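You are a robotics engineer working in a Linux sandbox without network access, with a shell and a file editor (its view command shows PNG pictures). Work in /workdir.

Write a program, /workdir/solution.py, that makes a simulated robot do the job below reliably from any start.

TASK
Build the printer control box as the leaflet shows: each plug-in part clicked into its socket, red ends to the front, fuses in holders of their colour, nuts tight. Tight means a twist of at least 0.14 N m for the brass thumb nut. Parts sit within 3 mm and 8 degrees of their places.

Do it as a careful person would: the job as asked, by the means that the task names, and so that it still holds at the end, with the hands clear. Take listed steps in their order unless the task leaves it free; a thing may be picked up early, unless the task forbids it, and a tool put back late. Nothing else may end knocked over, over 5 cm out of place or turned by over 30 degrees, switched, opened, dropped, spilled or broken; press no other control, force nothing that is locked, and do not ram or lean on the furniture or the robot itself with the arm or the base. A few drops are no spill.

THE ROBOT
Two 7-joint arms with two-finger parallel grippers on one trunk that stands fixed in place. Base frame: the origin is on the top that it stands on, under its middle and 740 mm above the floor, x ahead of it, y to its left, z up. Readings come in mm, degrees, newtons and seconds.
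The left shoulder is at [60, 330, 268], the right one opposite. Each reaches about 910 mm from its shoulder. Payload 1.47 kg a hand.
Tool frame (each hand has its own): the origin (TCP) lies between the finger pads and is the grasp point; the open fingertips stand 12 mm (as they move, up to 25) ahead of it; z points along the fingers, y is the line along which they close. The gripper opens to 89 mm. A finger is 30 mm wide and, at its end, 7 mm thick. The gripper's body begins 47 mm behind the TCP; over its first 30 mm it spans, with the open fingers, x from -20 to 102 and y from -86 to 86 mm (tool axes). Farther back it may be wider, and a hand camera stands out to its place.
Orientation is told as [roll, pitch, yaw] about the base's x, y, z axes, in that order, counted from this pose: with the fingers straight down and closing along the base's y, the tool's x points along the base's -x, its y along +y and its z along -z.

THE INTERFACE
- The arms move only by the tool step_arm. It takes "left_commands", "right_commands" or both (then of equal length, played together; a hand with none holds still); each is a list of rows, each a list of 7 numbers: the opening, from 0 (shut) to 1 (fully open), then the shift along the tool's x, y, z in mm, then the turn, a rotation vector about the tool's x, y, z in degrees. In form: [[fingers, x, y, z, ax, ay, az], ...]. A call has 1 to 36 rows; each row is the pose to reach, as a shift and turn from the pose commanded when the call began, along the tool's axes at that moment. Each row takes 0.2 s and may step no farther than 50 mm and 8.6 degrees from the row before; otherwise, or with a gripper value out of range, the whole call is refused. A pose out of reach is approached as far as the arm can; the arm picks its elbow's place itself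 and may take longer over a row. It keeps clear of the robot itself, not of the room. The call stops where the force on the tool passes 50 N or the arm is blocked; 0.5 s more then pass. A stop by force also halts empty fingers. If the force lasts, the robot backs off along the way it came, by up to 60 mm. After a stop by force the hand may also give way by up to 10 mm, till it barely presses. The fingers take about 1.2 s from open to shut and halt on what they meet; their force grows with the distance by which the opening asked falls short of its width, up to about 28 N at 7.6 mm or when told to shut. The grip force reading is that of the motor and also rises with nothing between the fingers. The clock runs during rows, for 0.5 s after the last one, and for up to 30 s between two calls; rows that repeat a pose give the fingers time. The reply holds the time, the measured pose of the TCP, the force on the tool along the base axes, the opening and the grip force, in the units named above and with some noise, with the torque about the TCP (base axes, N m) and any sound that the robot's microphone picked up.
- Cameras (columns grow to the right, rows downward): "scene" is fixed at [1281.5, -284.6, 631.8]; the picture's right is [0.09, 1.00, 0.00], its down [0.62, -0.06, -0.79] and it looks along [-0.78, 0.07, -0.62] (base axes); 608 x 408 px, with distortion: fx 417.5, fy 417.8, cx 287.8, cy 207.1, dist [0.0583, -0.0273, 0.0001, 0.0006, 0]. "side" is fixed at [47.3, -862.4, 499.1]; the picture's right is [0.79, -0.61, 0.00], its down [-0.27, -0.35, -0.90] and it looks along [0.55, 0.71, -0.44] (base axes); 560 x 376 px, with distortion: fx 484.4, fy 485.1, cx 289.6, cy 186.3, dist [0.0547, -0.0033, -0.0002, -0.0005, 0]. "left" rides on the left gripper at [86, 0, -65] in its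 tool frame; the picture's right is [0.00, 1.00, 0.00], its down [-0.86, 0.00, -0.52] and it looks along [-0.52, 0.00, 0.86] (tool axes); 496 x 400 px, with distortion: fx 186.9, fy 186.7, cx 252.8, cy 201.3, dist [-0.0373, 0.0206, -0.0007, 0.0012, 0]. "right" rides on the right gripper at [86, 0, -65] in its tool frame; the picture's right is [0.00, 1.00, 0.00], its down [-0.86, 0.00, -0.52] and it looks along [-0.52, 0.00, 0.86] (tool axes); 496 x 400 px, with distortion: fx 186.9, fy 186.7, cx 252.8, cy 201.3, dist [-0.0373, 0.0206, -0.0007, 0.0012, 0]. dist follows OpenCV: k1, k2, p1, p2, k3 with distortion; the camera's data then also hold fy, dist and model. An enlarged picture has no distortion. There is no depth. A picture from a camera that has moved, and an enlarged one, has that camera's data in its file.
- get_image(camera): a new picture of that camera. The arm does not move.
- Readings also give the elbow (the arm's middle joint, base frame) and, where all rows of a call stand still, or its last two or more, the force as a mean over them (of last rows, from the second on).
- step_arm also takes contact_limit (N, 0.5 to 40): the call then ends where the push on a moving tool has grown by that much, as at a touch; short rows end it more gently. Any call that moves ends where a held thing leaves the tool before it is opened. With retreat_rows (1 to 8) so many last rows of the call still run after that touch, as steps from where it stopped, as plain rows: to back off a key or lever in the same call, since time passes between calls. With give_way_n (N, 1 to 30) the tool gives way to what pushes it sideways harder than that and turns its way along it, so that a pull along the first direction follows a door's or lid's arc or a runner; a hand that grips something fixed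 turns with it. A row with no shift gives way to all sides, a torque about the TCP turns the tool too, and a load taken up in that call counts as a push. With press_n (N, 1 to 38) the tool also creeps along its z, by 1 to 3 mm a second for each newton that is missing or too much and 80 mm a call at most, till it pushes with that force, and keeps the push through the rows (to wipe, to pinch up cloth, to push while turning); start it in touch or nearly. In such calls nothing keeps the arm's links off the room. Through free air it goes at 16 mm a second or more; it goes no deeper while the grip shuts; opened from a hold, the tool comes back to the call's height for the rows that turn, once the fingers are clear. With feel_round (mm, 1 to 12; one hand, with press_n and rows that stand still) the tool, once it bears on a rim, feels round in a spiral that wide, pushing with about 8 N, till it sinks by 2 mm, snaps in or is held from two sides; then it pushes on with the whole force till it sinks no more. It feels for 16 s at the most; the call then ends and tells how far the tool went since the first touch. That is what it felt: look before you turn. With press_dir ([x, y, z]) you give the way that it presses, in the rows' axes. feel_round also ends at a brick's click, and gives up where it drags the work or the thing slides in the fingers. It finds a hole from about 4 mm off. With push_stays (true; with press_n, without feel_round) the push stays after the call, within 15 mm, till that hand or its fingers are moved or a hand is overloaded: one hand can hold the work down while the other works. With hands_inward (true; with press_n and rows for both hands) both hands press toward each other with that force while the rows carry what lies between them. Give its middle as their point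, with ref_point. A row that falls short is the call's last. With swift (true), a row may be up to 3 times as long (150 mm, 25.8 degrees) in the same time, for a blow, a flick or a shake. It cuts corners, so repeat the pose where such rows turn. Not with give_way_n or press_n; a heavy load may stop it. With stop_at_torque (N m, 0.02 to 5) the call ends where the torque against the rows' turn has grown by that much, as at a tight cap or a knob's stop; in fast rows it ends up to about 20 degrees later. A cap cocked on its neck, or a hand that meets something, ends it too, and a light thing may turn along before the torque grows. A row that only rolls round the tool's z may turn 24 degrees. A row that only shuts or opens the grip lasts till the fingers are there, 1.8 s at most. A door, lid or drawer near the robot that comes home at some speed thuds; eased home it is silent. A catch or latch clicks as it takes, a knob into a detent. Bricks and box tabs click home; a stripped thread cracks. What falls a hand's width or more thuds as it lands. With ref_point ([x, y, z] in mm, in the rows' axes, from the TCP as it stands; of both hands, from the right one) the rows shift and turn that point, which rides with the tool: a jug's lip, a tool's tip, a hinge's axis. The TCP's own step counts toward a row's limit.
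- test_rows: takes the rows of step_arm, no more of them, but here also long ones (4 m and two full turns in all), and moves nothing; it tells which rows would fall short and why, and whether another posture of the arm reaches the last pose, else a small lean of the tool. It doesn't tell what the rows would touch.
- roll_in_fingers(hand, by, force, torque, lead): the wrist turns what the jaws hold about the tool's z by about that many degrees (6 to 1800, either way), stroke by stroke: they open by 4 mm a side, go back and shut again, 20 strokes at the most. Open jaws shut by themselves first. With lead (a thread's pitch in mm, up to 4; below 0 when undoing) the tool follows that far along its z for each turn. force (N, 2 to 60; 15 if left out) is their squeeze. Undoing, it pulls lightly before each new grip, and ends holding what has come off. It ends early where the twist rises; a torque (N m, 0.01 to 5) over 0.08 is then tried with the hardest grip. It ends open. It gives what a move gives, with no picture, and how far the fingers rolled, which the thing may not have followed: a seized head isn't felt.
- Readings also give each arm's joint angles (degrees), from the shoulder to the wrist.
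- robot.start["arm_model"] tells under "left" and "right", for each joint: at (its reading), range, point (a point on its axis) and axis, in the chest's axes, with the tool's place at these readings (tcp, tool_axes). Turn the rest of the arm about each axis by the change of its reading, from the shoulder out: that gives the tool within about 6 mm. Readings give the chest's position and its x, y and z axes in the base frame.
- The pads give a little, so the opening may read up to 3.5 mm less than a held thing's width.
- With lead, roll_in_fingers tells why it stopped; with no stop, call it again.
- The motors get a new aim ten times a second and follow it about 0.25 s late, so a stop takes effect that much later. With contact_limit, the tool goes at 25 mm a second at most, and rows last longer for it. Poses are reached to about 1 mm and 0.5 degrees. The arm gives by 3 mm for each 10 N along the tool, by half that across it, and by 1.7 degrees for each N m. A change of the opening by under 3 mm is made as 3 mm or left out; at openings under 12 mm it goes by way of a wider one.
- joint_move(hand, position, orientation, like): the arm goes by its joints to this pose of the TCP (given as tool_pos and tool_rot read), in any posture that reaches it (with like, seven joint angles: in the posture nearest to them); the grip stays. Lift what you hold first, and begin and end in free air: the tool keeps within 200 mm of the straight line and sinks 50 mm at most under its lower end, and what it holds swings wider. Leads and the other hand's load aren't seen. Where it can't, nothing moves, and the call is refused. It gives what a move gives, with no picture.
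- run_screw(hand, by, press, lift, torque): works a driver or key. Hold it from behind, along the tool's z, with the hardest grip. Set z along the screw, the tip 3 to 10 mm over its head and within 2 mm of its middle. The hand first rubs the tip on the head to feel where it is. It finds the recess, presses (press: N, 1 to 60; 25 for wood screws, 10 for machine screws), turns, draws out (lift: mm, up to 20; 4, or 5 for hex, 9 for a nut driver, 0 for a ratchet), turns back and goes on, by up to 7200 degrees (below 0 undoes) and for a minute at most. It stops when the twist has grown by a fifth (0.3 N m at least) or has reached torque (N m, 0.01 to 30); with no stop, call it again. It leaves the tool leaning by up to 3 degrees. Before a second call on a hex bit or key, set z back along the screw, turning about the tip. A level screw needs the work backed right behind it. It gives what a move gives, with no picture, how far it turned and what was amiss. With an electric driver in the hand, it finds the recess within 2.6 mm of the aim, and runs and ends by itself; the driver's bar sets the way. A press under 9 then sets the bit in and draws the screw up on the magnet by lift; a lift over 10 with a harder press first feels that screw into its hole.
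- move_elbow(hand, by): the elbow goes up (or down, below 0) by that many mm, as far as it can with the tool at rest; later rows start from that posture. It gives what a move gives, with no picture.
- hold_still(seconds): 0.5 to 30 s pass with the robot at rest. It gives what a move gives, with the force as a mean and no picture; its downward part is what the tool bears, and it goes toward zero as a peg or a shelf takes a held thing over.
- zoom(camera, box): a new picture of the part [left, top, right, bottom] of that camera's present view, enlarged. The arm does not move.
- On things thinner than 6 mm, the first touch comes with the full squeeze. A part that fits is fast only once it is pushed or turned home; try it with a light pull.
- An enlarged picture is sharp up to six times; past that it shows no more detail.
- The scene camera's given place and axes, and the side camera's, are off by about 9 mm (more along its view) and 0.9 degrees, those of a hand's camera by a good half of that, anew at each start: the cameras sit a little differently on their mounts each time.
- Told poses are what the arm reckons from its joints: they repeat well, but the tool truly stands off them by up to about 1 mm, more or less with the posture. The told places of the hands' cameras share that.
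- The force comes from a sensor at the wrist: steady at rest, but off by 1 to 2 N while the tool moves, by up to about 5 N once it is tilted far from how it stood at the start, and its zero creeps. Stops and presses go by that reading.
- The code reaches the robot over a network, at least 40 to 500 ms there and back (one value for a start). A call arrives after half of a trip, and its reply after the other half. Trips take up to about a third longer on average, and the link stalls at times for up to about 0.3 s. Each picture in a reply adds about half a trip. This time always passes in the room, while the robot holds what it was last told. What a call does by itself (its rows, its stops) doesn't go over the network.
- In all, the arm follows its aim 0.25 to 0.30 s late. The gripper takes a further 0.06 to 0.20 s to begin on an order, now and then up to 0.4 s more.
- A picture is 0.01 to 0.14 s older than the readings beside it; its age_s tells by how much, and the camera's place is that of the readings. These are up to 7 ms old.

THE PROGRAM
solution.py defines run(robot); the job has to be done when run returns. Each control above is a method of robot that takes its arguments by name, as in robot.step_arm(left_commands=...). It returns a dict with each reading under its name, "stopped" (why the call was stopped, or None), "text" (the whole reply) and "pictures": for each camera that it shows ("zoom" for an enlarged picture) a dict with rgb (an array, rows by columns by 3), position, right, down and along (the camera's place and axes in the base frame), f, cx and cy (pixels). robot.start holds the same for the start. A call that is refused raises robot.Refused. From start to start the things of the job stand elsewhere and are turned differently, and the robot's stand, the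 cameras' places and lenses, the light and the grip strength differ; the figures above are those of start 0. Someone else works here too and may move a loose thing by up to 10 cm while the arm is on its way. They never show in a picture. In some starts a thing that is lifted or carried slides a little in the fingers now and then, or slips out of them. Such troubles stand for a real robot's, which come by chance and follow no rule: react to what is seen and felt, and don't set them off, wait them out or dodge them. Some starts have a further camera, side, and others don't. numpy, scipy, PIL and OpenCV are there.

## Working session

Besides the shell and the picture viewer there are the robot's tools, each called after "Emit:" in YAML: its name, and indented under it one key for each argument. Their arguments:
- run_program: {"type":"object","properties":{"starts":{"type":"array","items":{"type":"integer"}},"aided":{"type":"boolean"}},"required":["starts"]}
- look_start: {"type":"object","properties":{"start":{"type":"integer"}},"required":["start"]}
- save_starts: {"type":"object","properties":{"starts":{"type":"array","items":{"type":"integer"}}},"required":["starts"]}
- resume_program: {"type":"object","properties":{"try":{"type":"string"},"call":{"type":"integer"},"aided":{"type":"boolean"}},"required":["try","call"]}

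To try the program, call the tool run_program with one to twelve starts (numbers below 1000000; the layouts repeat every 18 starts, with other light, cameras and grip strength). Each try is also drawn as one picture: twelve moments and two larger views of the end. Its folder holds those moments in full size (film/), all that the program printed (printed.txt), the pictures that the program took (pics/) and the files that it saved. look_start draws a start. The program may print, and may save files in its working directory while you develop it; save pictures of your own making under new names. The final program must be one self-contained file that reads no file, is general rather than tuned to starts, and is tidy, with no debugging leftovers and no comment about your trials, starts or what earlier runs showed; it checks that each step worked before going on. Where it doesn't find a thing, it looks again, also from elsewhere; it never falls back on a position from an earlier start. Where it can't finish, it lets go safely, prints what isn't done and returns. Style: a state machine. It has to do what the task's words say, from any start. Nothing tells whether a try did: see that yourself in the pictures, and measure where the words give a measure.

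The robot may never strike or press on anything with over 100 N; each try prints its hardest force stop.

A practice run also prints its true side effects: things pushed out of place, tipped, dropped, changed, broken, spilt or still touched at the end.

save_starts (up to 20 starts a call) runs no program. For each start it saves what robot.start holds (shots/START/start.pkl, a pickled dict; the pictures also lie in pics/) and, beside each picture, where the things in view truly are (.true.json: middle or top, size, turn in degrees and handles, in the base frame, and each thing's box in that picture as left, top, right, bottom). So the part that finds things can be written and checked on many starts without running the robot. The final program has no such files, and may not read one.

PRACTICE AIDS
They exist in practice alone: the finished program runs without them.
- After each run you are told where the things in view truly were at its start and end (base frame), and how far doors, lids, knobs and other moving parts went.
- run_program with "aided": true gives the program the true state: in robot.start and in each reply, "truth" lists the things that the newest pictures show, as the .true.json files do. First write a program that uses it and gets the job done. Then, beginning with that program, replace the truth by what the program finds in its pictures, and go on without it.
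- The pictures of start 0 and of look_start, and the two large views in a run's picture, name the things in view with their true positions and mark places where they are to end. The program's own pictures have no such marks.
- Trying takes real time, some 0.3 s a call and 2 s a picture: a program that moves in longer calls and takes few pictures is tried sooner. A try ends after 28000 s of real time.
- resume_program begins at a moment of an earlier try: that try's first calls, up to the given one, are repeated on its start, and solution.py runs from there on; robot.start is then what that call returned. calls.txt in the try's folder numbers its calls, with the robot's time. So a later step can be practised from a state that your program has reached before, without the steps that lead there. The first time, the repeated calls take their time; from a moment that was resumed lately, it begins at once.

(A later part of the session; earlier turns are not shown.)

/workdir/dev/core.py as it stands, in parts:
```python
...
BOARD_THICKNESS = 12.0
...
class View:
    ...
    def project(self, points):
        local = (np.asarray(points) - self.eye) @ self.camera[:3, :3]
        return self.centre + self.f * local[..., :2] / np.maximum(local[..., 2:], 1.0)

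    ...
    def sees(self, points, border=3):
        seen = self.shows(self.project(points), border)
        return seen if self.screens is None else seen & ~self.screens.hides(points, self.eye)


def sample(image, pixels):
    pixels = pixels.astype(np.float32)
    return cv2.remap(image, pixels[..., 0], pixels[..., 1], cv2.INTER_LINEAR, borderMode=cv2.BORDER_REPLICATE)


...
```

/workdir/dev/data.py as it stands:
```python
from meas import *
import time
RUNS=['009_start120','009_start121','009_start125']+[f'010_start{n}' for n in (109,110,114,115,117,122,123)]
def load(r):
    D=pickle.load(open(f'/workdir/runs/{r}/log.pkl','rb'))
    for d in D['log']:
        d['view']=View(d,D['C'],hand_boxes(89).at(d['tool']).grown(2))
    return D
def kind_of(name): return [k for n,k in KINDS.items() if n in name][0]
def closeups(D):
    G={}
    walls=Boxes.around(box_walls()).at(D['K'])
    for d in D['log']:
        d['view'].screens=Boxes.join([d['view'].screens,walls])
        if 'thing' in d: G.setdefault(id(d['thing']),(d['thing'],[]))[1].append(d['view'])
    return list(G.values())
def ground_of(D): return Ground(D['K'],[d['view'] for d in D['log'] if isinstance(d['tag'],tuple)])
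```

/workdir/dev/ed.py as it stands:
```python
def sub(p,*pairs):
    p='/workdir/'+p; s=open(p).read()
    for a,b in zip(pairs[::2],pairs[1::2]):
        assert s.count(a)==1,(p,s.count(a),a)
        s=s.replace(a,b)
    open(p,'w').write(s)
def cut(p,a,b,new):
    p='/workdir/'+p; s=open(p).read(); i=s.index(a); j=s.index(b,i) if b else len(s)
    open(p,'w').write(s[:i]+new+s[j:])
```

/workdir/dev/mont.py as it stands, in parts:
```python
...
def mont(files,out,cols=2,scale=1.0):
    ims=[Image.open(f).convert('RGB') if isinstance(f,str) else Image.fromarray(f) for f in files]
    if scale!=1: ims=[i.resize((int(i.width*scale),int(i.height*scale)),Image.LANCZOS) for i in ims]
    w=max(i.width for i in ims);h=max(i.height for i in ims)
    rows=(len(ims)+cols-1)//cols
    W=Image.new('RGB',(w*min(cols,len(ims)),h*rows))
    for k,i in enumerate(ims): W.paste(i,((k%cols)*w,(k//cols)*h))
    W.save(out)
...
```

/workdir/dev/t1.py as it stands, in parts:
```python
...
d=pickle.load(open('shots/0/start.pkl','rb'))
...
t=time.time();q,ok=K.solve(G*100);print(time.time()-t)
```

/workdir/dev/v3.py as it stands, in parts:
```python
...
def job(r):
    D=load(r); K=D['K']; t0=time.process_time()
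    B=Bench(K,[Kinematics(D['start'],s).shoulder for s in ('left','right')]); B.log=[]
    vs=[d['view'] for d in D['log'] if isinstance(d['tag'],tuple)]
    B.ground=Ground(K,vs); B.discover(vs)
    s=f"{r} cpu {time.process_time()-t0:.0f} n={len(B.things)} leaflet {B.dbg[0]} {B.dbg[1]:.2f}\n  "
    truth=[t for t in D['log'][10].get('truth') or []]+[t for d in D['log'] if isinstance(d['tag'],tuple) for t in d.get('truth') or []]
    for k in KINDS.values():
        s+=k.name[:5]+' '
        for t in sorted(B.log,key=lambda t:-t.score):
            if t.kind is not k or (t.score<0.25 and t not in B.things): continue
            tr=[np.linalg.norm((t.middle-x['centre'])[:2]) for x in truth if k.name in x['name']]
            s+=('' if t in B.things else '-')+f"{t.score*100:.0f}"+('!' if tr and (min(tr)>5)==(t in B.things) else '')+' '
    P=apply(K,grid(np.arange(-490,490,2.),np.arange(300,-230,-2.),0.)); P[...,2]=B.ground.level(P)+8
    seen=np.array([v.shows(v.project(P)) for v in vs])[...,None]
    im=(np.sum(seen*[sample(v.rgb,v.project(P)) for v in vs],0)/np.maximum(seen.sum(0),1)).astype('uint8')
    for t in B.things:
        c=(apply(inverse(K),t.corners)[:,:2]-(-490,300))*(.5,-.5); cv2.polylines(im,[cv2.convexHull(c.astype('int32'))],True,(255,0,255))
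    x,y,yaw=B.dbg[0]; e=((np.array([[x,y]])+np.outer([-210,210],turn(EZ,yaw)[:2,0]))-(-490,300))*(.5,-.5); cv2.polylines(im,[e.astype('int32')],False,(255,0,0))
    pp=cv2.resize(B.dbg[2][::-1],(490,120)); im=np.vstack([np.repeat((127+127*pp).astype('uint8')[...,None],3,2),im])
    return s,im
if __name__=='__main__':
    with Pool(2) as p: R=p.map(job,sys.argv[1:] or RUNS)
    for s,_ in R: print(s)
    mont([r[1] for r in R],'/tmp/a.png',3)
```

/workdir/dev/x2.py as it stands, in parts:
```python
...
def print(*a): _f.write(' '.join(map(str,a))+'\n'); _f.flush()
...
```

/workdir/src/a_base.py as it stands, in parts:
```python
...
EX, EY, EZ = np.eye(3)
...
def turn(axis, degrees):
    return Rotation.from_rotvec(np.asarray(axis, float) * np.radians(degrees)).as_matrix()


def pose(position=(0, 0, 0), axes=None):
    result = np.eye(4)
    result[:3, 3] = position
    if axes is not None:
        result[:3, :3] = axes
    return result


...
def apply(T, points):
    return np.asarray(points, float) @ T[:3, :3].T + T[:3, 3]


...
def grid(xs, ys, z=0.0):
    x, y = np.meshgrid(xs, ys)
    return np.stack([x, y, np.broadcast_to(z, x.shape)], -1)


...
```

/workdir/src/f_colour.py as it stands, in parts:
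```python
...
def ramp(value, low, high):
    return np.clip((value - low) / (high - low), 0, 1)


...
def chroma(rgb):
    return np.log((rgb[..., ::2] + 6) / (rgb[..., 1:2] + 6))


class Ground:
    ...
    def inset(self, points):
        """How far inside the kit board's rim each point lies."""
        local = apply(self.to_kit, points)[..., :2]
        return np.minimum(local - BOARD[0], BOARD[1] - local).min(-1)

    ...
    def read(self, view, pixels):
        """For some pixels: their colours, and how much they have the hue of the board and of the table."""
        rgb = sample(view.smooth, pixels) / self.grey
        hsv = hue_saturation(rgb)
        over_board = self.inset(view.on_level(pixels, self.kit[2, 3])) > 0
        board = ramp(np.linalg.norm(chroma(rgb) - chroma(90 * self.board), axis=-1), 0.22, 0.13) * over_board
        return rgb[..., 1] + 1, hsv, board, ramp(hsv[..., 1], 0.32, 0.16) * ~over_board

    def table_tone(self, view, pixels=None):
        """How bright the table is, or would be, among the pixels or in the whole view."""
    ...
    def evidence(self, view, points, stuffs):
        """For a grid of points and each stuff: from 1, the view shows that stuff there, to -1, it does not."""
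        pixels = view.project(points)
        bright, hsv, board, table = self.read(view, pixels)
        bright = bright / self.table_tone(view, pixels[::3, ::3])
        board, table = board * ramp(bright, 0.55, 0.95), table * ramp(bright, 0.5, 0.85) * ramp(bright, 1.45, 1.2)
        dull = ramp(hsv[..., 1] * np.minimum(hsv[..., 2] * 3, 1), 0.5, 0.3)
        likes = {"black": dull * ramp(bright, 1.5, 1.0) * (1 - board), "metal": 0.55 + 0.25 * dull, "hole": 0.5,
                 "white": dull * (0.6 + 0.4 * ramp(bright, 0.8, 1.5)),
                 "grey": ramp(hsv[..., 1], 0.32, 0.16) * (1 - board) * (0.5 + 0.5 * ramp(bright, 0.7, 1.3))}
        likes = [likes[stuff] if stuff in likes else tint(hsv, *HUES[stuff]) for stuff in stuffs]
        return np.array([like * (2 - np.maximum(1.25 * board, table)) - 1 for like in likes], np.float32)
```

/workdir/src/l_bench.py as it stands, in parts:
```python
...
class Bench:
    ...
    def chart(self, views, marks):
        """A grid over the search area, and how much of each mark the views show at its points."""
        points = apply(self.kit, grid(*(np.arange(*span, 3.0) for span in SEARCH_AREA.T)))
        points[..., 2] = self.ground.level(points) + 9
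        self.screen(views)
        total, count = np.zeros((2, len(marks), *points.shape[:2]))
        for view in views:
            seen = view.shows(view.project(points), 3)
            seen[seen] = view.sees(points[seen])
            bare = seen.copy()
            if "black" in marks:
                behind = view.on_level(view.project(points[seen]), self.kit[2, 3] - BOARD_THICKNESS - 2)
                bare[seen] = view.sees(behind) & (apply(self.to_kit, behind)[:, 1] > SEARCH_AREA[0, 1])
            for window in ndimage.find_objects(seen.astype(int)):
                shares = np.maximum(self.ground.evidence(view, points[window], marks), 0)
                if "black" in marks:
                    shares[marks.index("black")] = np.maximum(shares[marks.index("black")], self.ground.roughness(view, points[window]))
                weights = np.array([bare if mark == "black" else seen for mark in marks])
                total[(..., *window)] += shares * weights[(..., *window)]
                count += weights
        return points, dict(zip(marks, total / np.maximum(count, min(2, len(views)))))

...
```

```bash
cd /workdir && PYTHONPATH=dev python3 - <<'E'
from ed import *
sub('dev/data.py',"RUNS=['009_start120','009_start121','009_start125']+","RUNS=[f'011_start{n}' for n in (0,3,4,8,10,11,12,13,16,17)]+")
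sub('dev/v3.py',"    pp=cv2.resize(B.dbg[2][::-1],(490,120)); im=np.vstack([np.repeat((127+127*pp).astype('uint8')[...,None],3,2),im])\n",
"    pickle.dump(dict(K=K,things=[(t.kind.name,t.pose) for t in B.things],leaflet=B.dbg[0],start={k:v for k,v in D['start'].items() if k!='pictures'},side=D['side']),open(f'/workdir/dev/benches/{int(r.split(\"start\")[1])%18}.pkl','wb'))\n")
E
mkdir -p dev/benches; OMP_NUM_THREADS=1 python3 dev/v3.py | cut -c1-230
```

```text
011_start0 cpu 33 n=20 leaflet [112. 248.  13.] 1.76
  mainb 67 lid 93 guard 85 fan 67 -32 -30 nut 83 81 drive 85 83 71 65 65 relay 90 termi 101 96 92 red f 53 -50 -30 yello 69 wifi 56 gromm 35! 34! -32 -29 -29 
011_start3 cpu 40 n=19 leaflet [-24. 238.  -2.] 2.00
  mainb 61 lid guard 64 fan 37 -34 -30 -27 -27 nut 81 80 drive 73 72 68 66 55 relay 90 termi 95 92 83 red f 72 yello 47 wifi 43 gromm 42! 35! -31 -29 
011_start4 cpu 28 n=20 leaflet [ -8. 248.   9.] 2.11
  mainb 68 lid 87 guard 77 fan 66 -27 nut 80 78 drive 88 85 79 79 73 relay 98 termi 99 81 75 red f 54 -48 -45 -32 -32 -28 yello 68 wifi 52 gromm -40 38! 37! -36 -30 -29 -29 -27 
011_start8 cpu 34 n=20 leaflet [ 16. 248. -14.] 1.90
  mainb 65 lid 69 guard 60 fan 42 -34 -26 -25 nut 78 74 -31 drive 82 80 78 77 63 relay 82 termi 95 93 67 red f 56 yello 58 -40 wifi 44 gromm -45 40! 38! -36 -35 -31 -29 
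011_start10 cpu 28 n=20 leaflet [ 16. 228.   4.] 1.87
  mainb 68 lid 96 guard 98 fan 69 nut 111 86 -56 drive 90 90 90 89 76 relay 97 termi 97 92 90 red f 89 yello 85 wifi 61 gromm 45! 40! -31 -28 
011_start11 cpu 29 n=20 leaflet [  8. 242.  -2.] 2.18
  mainb 73 lid 102 guard 97 fan 53 -42 -33 -33 -29 nut 103 89 -42 drive 96 93 92 91 89 relay 97 termi 97 92 92 red f 65 yello 96 wifi 61 gromm 57 43! -43 -39 -38 -36 -34 -34 
011_start12 cpu 39 n=20 leaflet [128. 194.  -1.] 1.62
  mainb 56 lid 80 guard 70 fan 58 -43 -42 -40 -37 -35 -34 nut 77 70 drive 76 66 66 56 51 relay 84 termi 89 88 84 red f 55 -37 -32 -30 -28 -27 yello 70 wifi 58 gromm 82 43! -37 -37 -36 -34 -33 -31 
011_start13 cpu 26 n=20 leaflet [-40. 228.  -2.] 1.98
  mainb 78 lid 103 guard 103 fan 60 -47 -44 -40 -30 nut 109 104 drive 92 84 82 80 80 relay 81 termi 102 99 99 red f 76 yello 96 wifi 59 gromm 47! 46! -40 -37 -35 -33 -28 
011_start16 cpu 36 n=20 leaflet [ 16. 214.   5.] 2.05
  mainb 58 lid 83 guard 71 fan 37 -28 -26 nut 87 70 -38 drive 79 79 79 75 61 relay 82 termi 91 82 71 red f 93 yello 82 wifi 51 gromm 36! 31! -28 
011_start17 cpu 29 n=19 leaflet [-24. 218.  -4.] 1.85
  mainb 67 lid 84 guard 109 fan 62 -40 -32 -29 nut 90 82 -37 drive 89 84 82 75 67 relay 82 termi 95 87 84 red f 95 yello 80 wifi 55 gromm 33! -29 -28 -26 
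010_start109 cpu 17 n=20 leaflet [ -8. 224.   7.] 2.08
  mainb 64 lid 86 guard 68 fan 68 -44 -42 -27 nut 98 76 drive 85 82 77 75 69 relay 88 termi 95 95 83 red f 72 yello 73 wifi 68 gromm 71 43! -35 -30 
010_start110 cpu 21 n=20 leaflet [  8. 242.  -2.] 2.07
  mainb 63 lid 96 guard 94 fan 64 -41 nut 83 79 -41 drive 78 78 76 69 51 relay 83 termi 95 94 92 red f 55 -25 yello 83 wifi 52 gromm 44! 42! -38 -38 -38 -32 -31 
010_start114 cpu 27 n=20 leaflet [ 16. 244.  11.] 1.81
  mainb 61 lid 75 guard 75 fan 49 -49 -40 -32 -30 -26 nut 67 61 -57 drive 77 76 75 75 74 relay 91 termi 89 86 81 red f 60 yello 97 wifi 68 gromm 36! 36! -35 -33 -33 -33 -28 
010_start115 cpu 24 n=19 leaflet [-48. 252. -13.] 1.22
  mainb 53 lid guard 98 fan 81 -44 -39 -37 -36 -27 nut 82 74 -37 drive 72 69 69 66 66 relay 88 termi 89 89 89 red f 92 yello 82 wifi 57 gromm 63 42! -40 -40 -35 -34 
010_start117 cpu 17 n=20 leaflet [-16. 214.   1.] 2.06
  mainb 76 lid 63 guard 100 fan 62 -47 -29 nut 105 103 drive 85 83 83 80 73 relay 87 termi 100 97 90 red f 70 yello 101 wifi 64 gromm 42! 42! -40 -40 -37 -36 -34 -28 -28 
010_start122 cpu 18 n=19 leaflet [ 40. 254.  12.] 1.41
  mainb 69 lid 94 guard 91 fan 65 -47 -41 -30 nut 85 76 -39 drive 93 91 89 81 68 relay 103 termi 98 95 94 red f 103 yello 69 wifi 56 gromm 46 
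010_start123 cpu 29 n=20 leaflet [  0. 232.  -5.] 1.43
  mainb 50 lid 91 guard 59 fan 92 -36 -33 -30 nut 60 43 -39 drive 66 61 61! 61! 37 relay 75! termi 69! 68! 46 red f 44 -40 -29 -29 -28 yello 75 wifi 47 -39 -26 gromm 43! 43 -41 -32 -31 -31 -30 -30 
```

View /tmp/a.png

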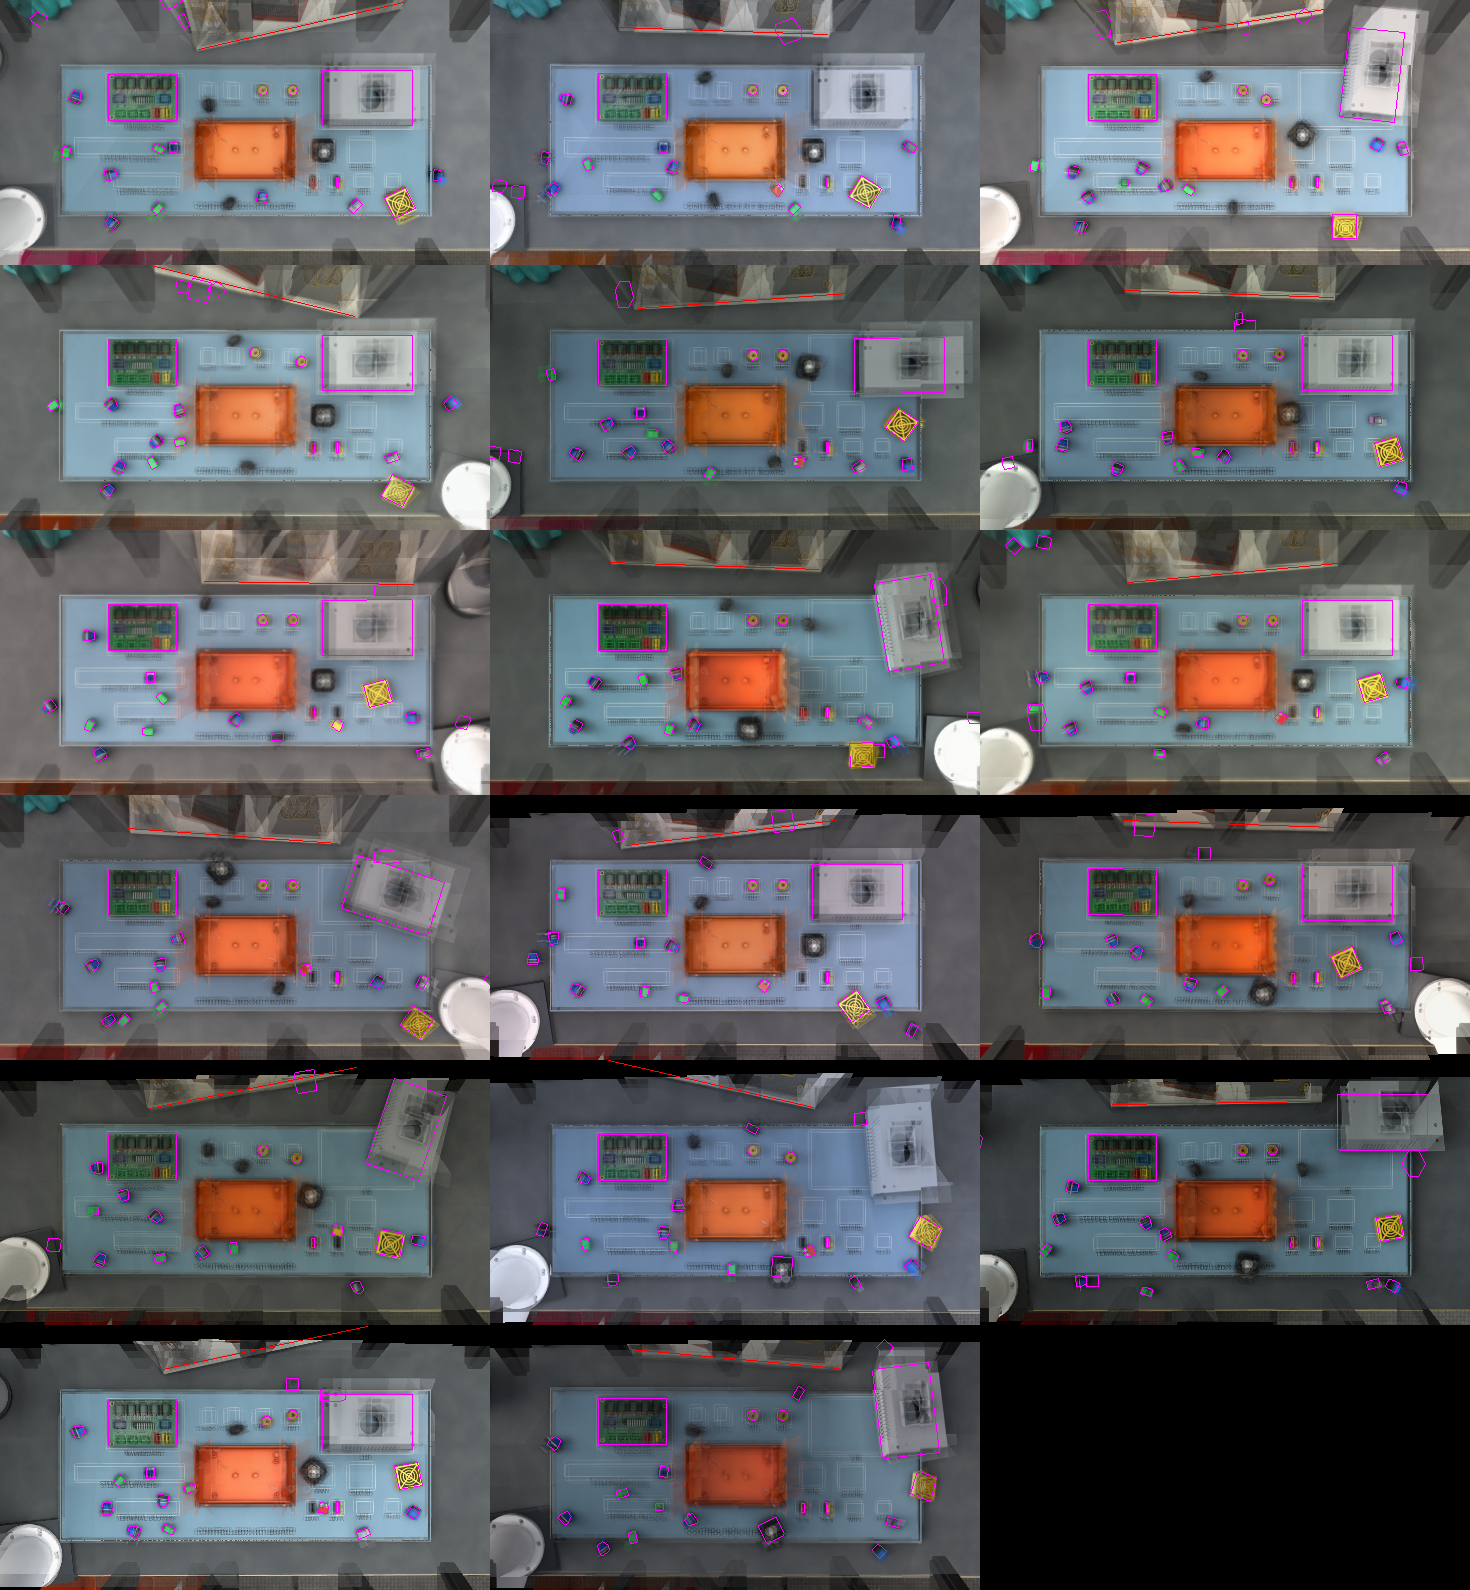

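```bash
cd /workdir && PYTHONPATH=dev python3 - <<'E'
from ed import *
sub('src/l_bench.py','self.kit[2, 3] - BOARD_THICKNESS - 2)','points[seen][:, 2:] - 11)',
'''        return points, dict(zip(marks, total /''','''        total *= ramp(self.ground.inset(points), -170, -20)
        return points, dict(zip(marks, total /''')
sub('src/f_colour.py','board * ramp(bright, 0.55, 0.95), table','board * ramp(bright, 0.55, 0.95), table')
E
cat > dev/v6.py <<'E'
from data import *
for r in RUNS:
    D=load(r); K=D['K']; g=ground_of(D)
    vs=[d['view'] for d in D['log'] if isinstance(d['tag'],tuple)]
    t=[t for d in D['log'] for t in d.get('truth') or [] if 'lid' in t['name']][0]; L=pose(np.array(t['centre'])+(0,0,11),turn(EZ,t['yaw']))
    P=apply(L,grid([-60,-45,45,60],[-30,0,30])); Q=apply(K,grid([120,140,-110,-120],[60,80,150]))
    o=[]
    for X in (P,Q):
        c=np.vstack([(sample(v.smooth,v.project(X))/g.grey/v.table_tone(v))[v.sees(X.reshape(-1,3)).reshape(3,4)] for v in vs])
        u=chroma(90*c)@chroma(90*g.board)/np.sum(chroma(90*g.board)**2); o+=[np.percentile(u,[10,50,90]),np.percentile(c[:,1]/g.board[1],[10,50,90])]
    print(r[-3:],chroma(90*g.board),*o)
E
OMP_NUM_THREADS=1 python3 dev/v6.py
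```

```text
Traceback (most recent call last):
  File "/workdir/dev/v6.py", line 9, in <module>
    c=np.vstack([(sample(v.smooth,v.project(X))/g.grey/v.table_tone(v))[v.sees(X.reshape(-1,3)).reshape(3,4)] for v in vs])
                                                       ^^^^^^^^^^^^
AttributeError: 'View' object has no attribute 'table_tone'
```

```bash
cd /workdir && sed -i 's/v.table_tone(v)/g.table_tone(v)/' dev/v6.py && OMP_NUM_THREADS=1 python3 dev/v6.py
```

```text
rt0 [-0.19  0.08] [-0.04 -0.01  0.01] [1.1  1.17 1.26] [0.84 1.   1.16] [0.8  0.97 1.07]
rt3 [-0.13  0.13] [-0.04 -0.    0.02] [1.22 1.28 1.37] [0.82 0.99 1.14] [0.79 0.96 1.08]
rt4 [-0.18  0.1 ] [-0.06 -0.04 -0.02] [1.15 1.21 1.31] [0.69 0.93 1.13] [0.83 0.95 1.03]
rt8 [-0.16  0.11] [-0.02  0.    0.04] [1.14 1.25 1.33] [0.1  0.93 1.05] [0.87 0.97 1.07]
t10 [-0.17  0.15] [-0.01  0.01  0.04] [1.15 1.27 1.34] [0.56 0.96 1.08] [0.71 0.95 1.06]
t11 [-0.17  0.16] [-0.07 -0.01  0.01] [1.22 1.35 1.44] [0.74 0.98 1.05] [0.82 0.92 1.  ]
t12 [-0.18  0.12] [-0.    0.03  0.06] [1.   1.09 1.17] [0.74 0.98 1.07] [0.88 0.96 1.04]
t13 [-0.22  0.13] [-0.06 -0.04 -0.01] [0.64 1.01 1.12] [0.56 1.   1.1 ] [0.77 0.98 1.05]
t16 [-0.19  0.12] [-0.01  0.01  0.03] [1.32 1.42 1.56] [0.73 0.94 1.06] [0.81 0.94 1.04]
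t17 [-0.15  0.13] [-0.06 -0.02  0.02] [1.1  1.2  1.29] [0.81 0.98 1.06] [0.85 1.01 1.1 ]
109 [-0.15  0.13] [-0.03 -0.01  0.  ] [1.16 1.22 1.38] [0.84 0.98 1.1 ] [0.83 0.98 1.06]
110 [-0.21  0.13] [-0.04 -0.02  0.01] [1.06 1.26 1.38] [0.62 0.96 1.07] [0.8  0.98 1.14]
114 [-0.22  0.09] [-0.    0.02  0.05] [0.94 1.11 1.24] [0.73 0.97 1.13] [0.82 0.96 1.02]
115 [-0.16  0.12] [0.07 0.09 0.1 ] [0.83 1.25 1.46] [0.78 0.96 1.09] [0.83 0.95 1.03]
117 [-0.21  0.09] [-0.11 -0.09 -0.05] [0.95 1.05 1.12] [0.59 0.92 1.07] [0.84 0.93 1.02]
122 [-0.17  0.09] [-0.05 -0.03 -0.01] [1.07 1.15 1.31] [0.81 1.   1.12] [0.82 0.98 1.05]
123 [-0.18  0.09] [-0.09 -0.07 -0.05] [0.87 1.03 1.27] [0.63 0.98 1.07] [0.75 0.89 1.  ]
```

```bash
cd /workdir && PYTHONPATH=dev python3 - <<'E'
from ed import *
sub('src/f_colour.py','''        board = ramp(np.linalg.norm(chroma(rgb) - chroma(90 * self.board), axis=-1), 0.22, 0.13) * over_board
''','''        blue = chroma(90 * self.board)
        board = ramp(np.linalg.norm(chroma(rgb) - blue, axis=-1) / np.linalg.norm(blue), 0.9, 0.55) * over_board
''')
sub('dev/v3.py',"    for s,_ in R: print(s)","    for s,_ in R: print(s.replace('\\n  ',' '))","s+=k.name[:5]+' '","s+=k.name[:2]+' '","leaflet {B.dbg[0]} {B.dbg[1]:.2f}","","if t.kind is not k or (t.score<0.25 and t not in B.things): continue","if t.kind is not k or (t.score<0.35 and t not in B.things): continue","mont([r[1] for r in R],'/tmp/a.png',3)","mont([r[1] for r in R],'/tmp/a.png',4,0.75)")
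E
OMP_NUM_THREADS=1 python3 dev/v3.py | cut -c10-200
```

```text
0 cpu 30 n=20  ma 68 li 91 gu 85 fa 119 nu 83 81 dr 85 84 73 72 68 re 90 te 101 96 92 re 53 -50 ye 69 wi 57 gr 104 94 
3 cpu 35 n=20  ma 62 li 94 gu 64 fa 116 nu 81 80 dr 76 74 73 68 55 re 90 te 95 92 83 re 73 ye 47 wi 50 gr 97 94 
4 cpu 27 n=20  ma 68 li 90 gu 77 fa 117 nu 80 78 dr 90 85 81 81 74 re 99 te 99 81 75 re 54 -48 -45 ye 68 wi 54 gr 105 88 
8 cpu 30 n=20  ma 66 li 96 gu 58 fa 113 nu 78 74 dr 84 81 80 78 66 re 82 te 95 93 67 re 56 ye 58 wi 51 gr 86 85 
10 cpu 25 n=20  ma 68 li 96 gu 98 fa 114 nu 111 86 -56 dr 91 90 90 90 81 re 97 te 97 92 90 re 89 ye 85 wi 62 gr 93 90 
11 cpu 27 n=20  ma 73 li 102 gu 97 fa 110 -53 nu 103 89 -42 dr 96 93 92 91 89 re 97 te 97 92 92 re 65 ye 96 wi 62 gr 92 61 -41 -38 
12 cpu 35 n=20  ma 57 li 89 gu 70 fa 105 -37 nu 77 70 dr 76 68 67 56 52 re 84 te 89 88 84 re 55 -37 ye 71 wi 58 gr 86 80 
13 cpu 25 n=20  ma 78 li 102 gu 105 fa 111 nu 109 104 dr 92 84 82 80 79 re 81 te 102 99 99 re 76 ye 96 wi 59 gr 85 68 -40 
16 cpu 35 n=20  ma 58 li 90 gu 71 fa 107 nu 87 70 -38 dr 80 79 79 75 62 re 83 te 91 88 82 re 93 ye 82 wi 51 gr 93 87 
17 cpu 26 n=20  ma 67 li 97 gu 109 fa 105 nu 90 82 -37 dr 90 86 84 75 68 re 82 te 95 87 84 re 97 ye 80 wi 57 gr 105 102 
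109 cpu 18 n=20  ma 64 li 107 gu 68 fa 109 -44 nu 98 76 dr 87 84 77 75 61 re 90 te 95 95 84 re 73 ye 73 wi 67 gr 98 77 
110 cpu 22 n=20  ma 63 li 96 gu 94 fa 100 nu 83 79 -41 dr 78 78 76 69 51 re 83 te 95 94 92 re 55 ye 83 wi 52 gr 76 44! -42 -39 -38 -37 -37 
114 cpu 25 n=20  ma 61 li 76 gu 75 fa 105 -40 nu 67 61 -57 dr 77 76 75 75 74 re 91 te 89 86 81 re 60 ye 97 wi 68 gr 90 86 
115 cpu 22 n=20  ma 54 li 75 gu 98 fa 103 -44 -40 -37 nu 82 74 -37 dr 73 71 70 66 66 re 89 te 89 89 89 re 93 ye 82 wi 57 gr 84 68 
117 cpu 19 n=20  ma 76 li 45 gu 100 fa 108 -47 -39 nu 105 103 dr 86 83 83 81 73 re 88 te 100 97 90 re 70 ye 101 wi 64 gr 98 84 
122 cpu 17 n=20  ma 70 li 102 gu 91 fa 110 nu 85 76 -39 dr 95 93 91 83 69 re 105 te 98 95 94 re 104 ye 69 wi 58 gr 103 46 -40 -37 
123 cpu 31 n=20  ma 51 li 92 gu 59 fa 102 -36 nu 60 43 -39 dr 67 62 61! 61! 37 re 75! te 70! 68! 46 -35 re 44 -40 ye 75 wi 49 -39 gr 63 58 -40 -39 
```

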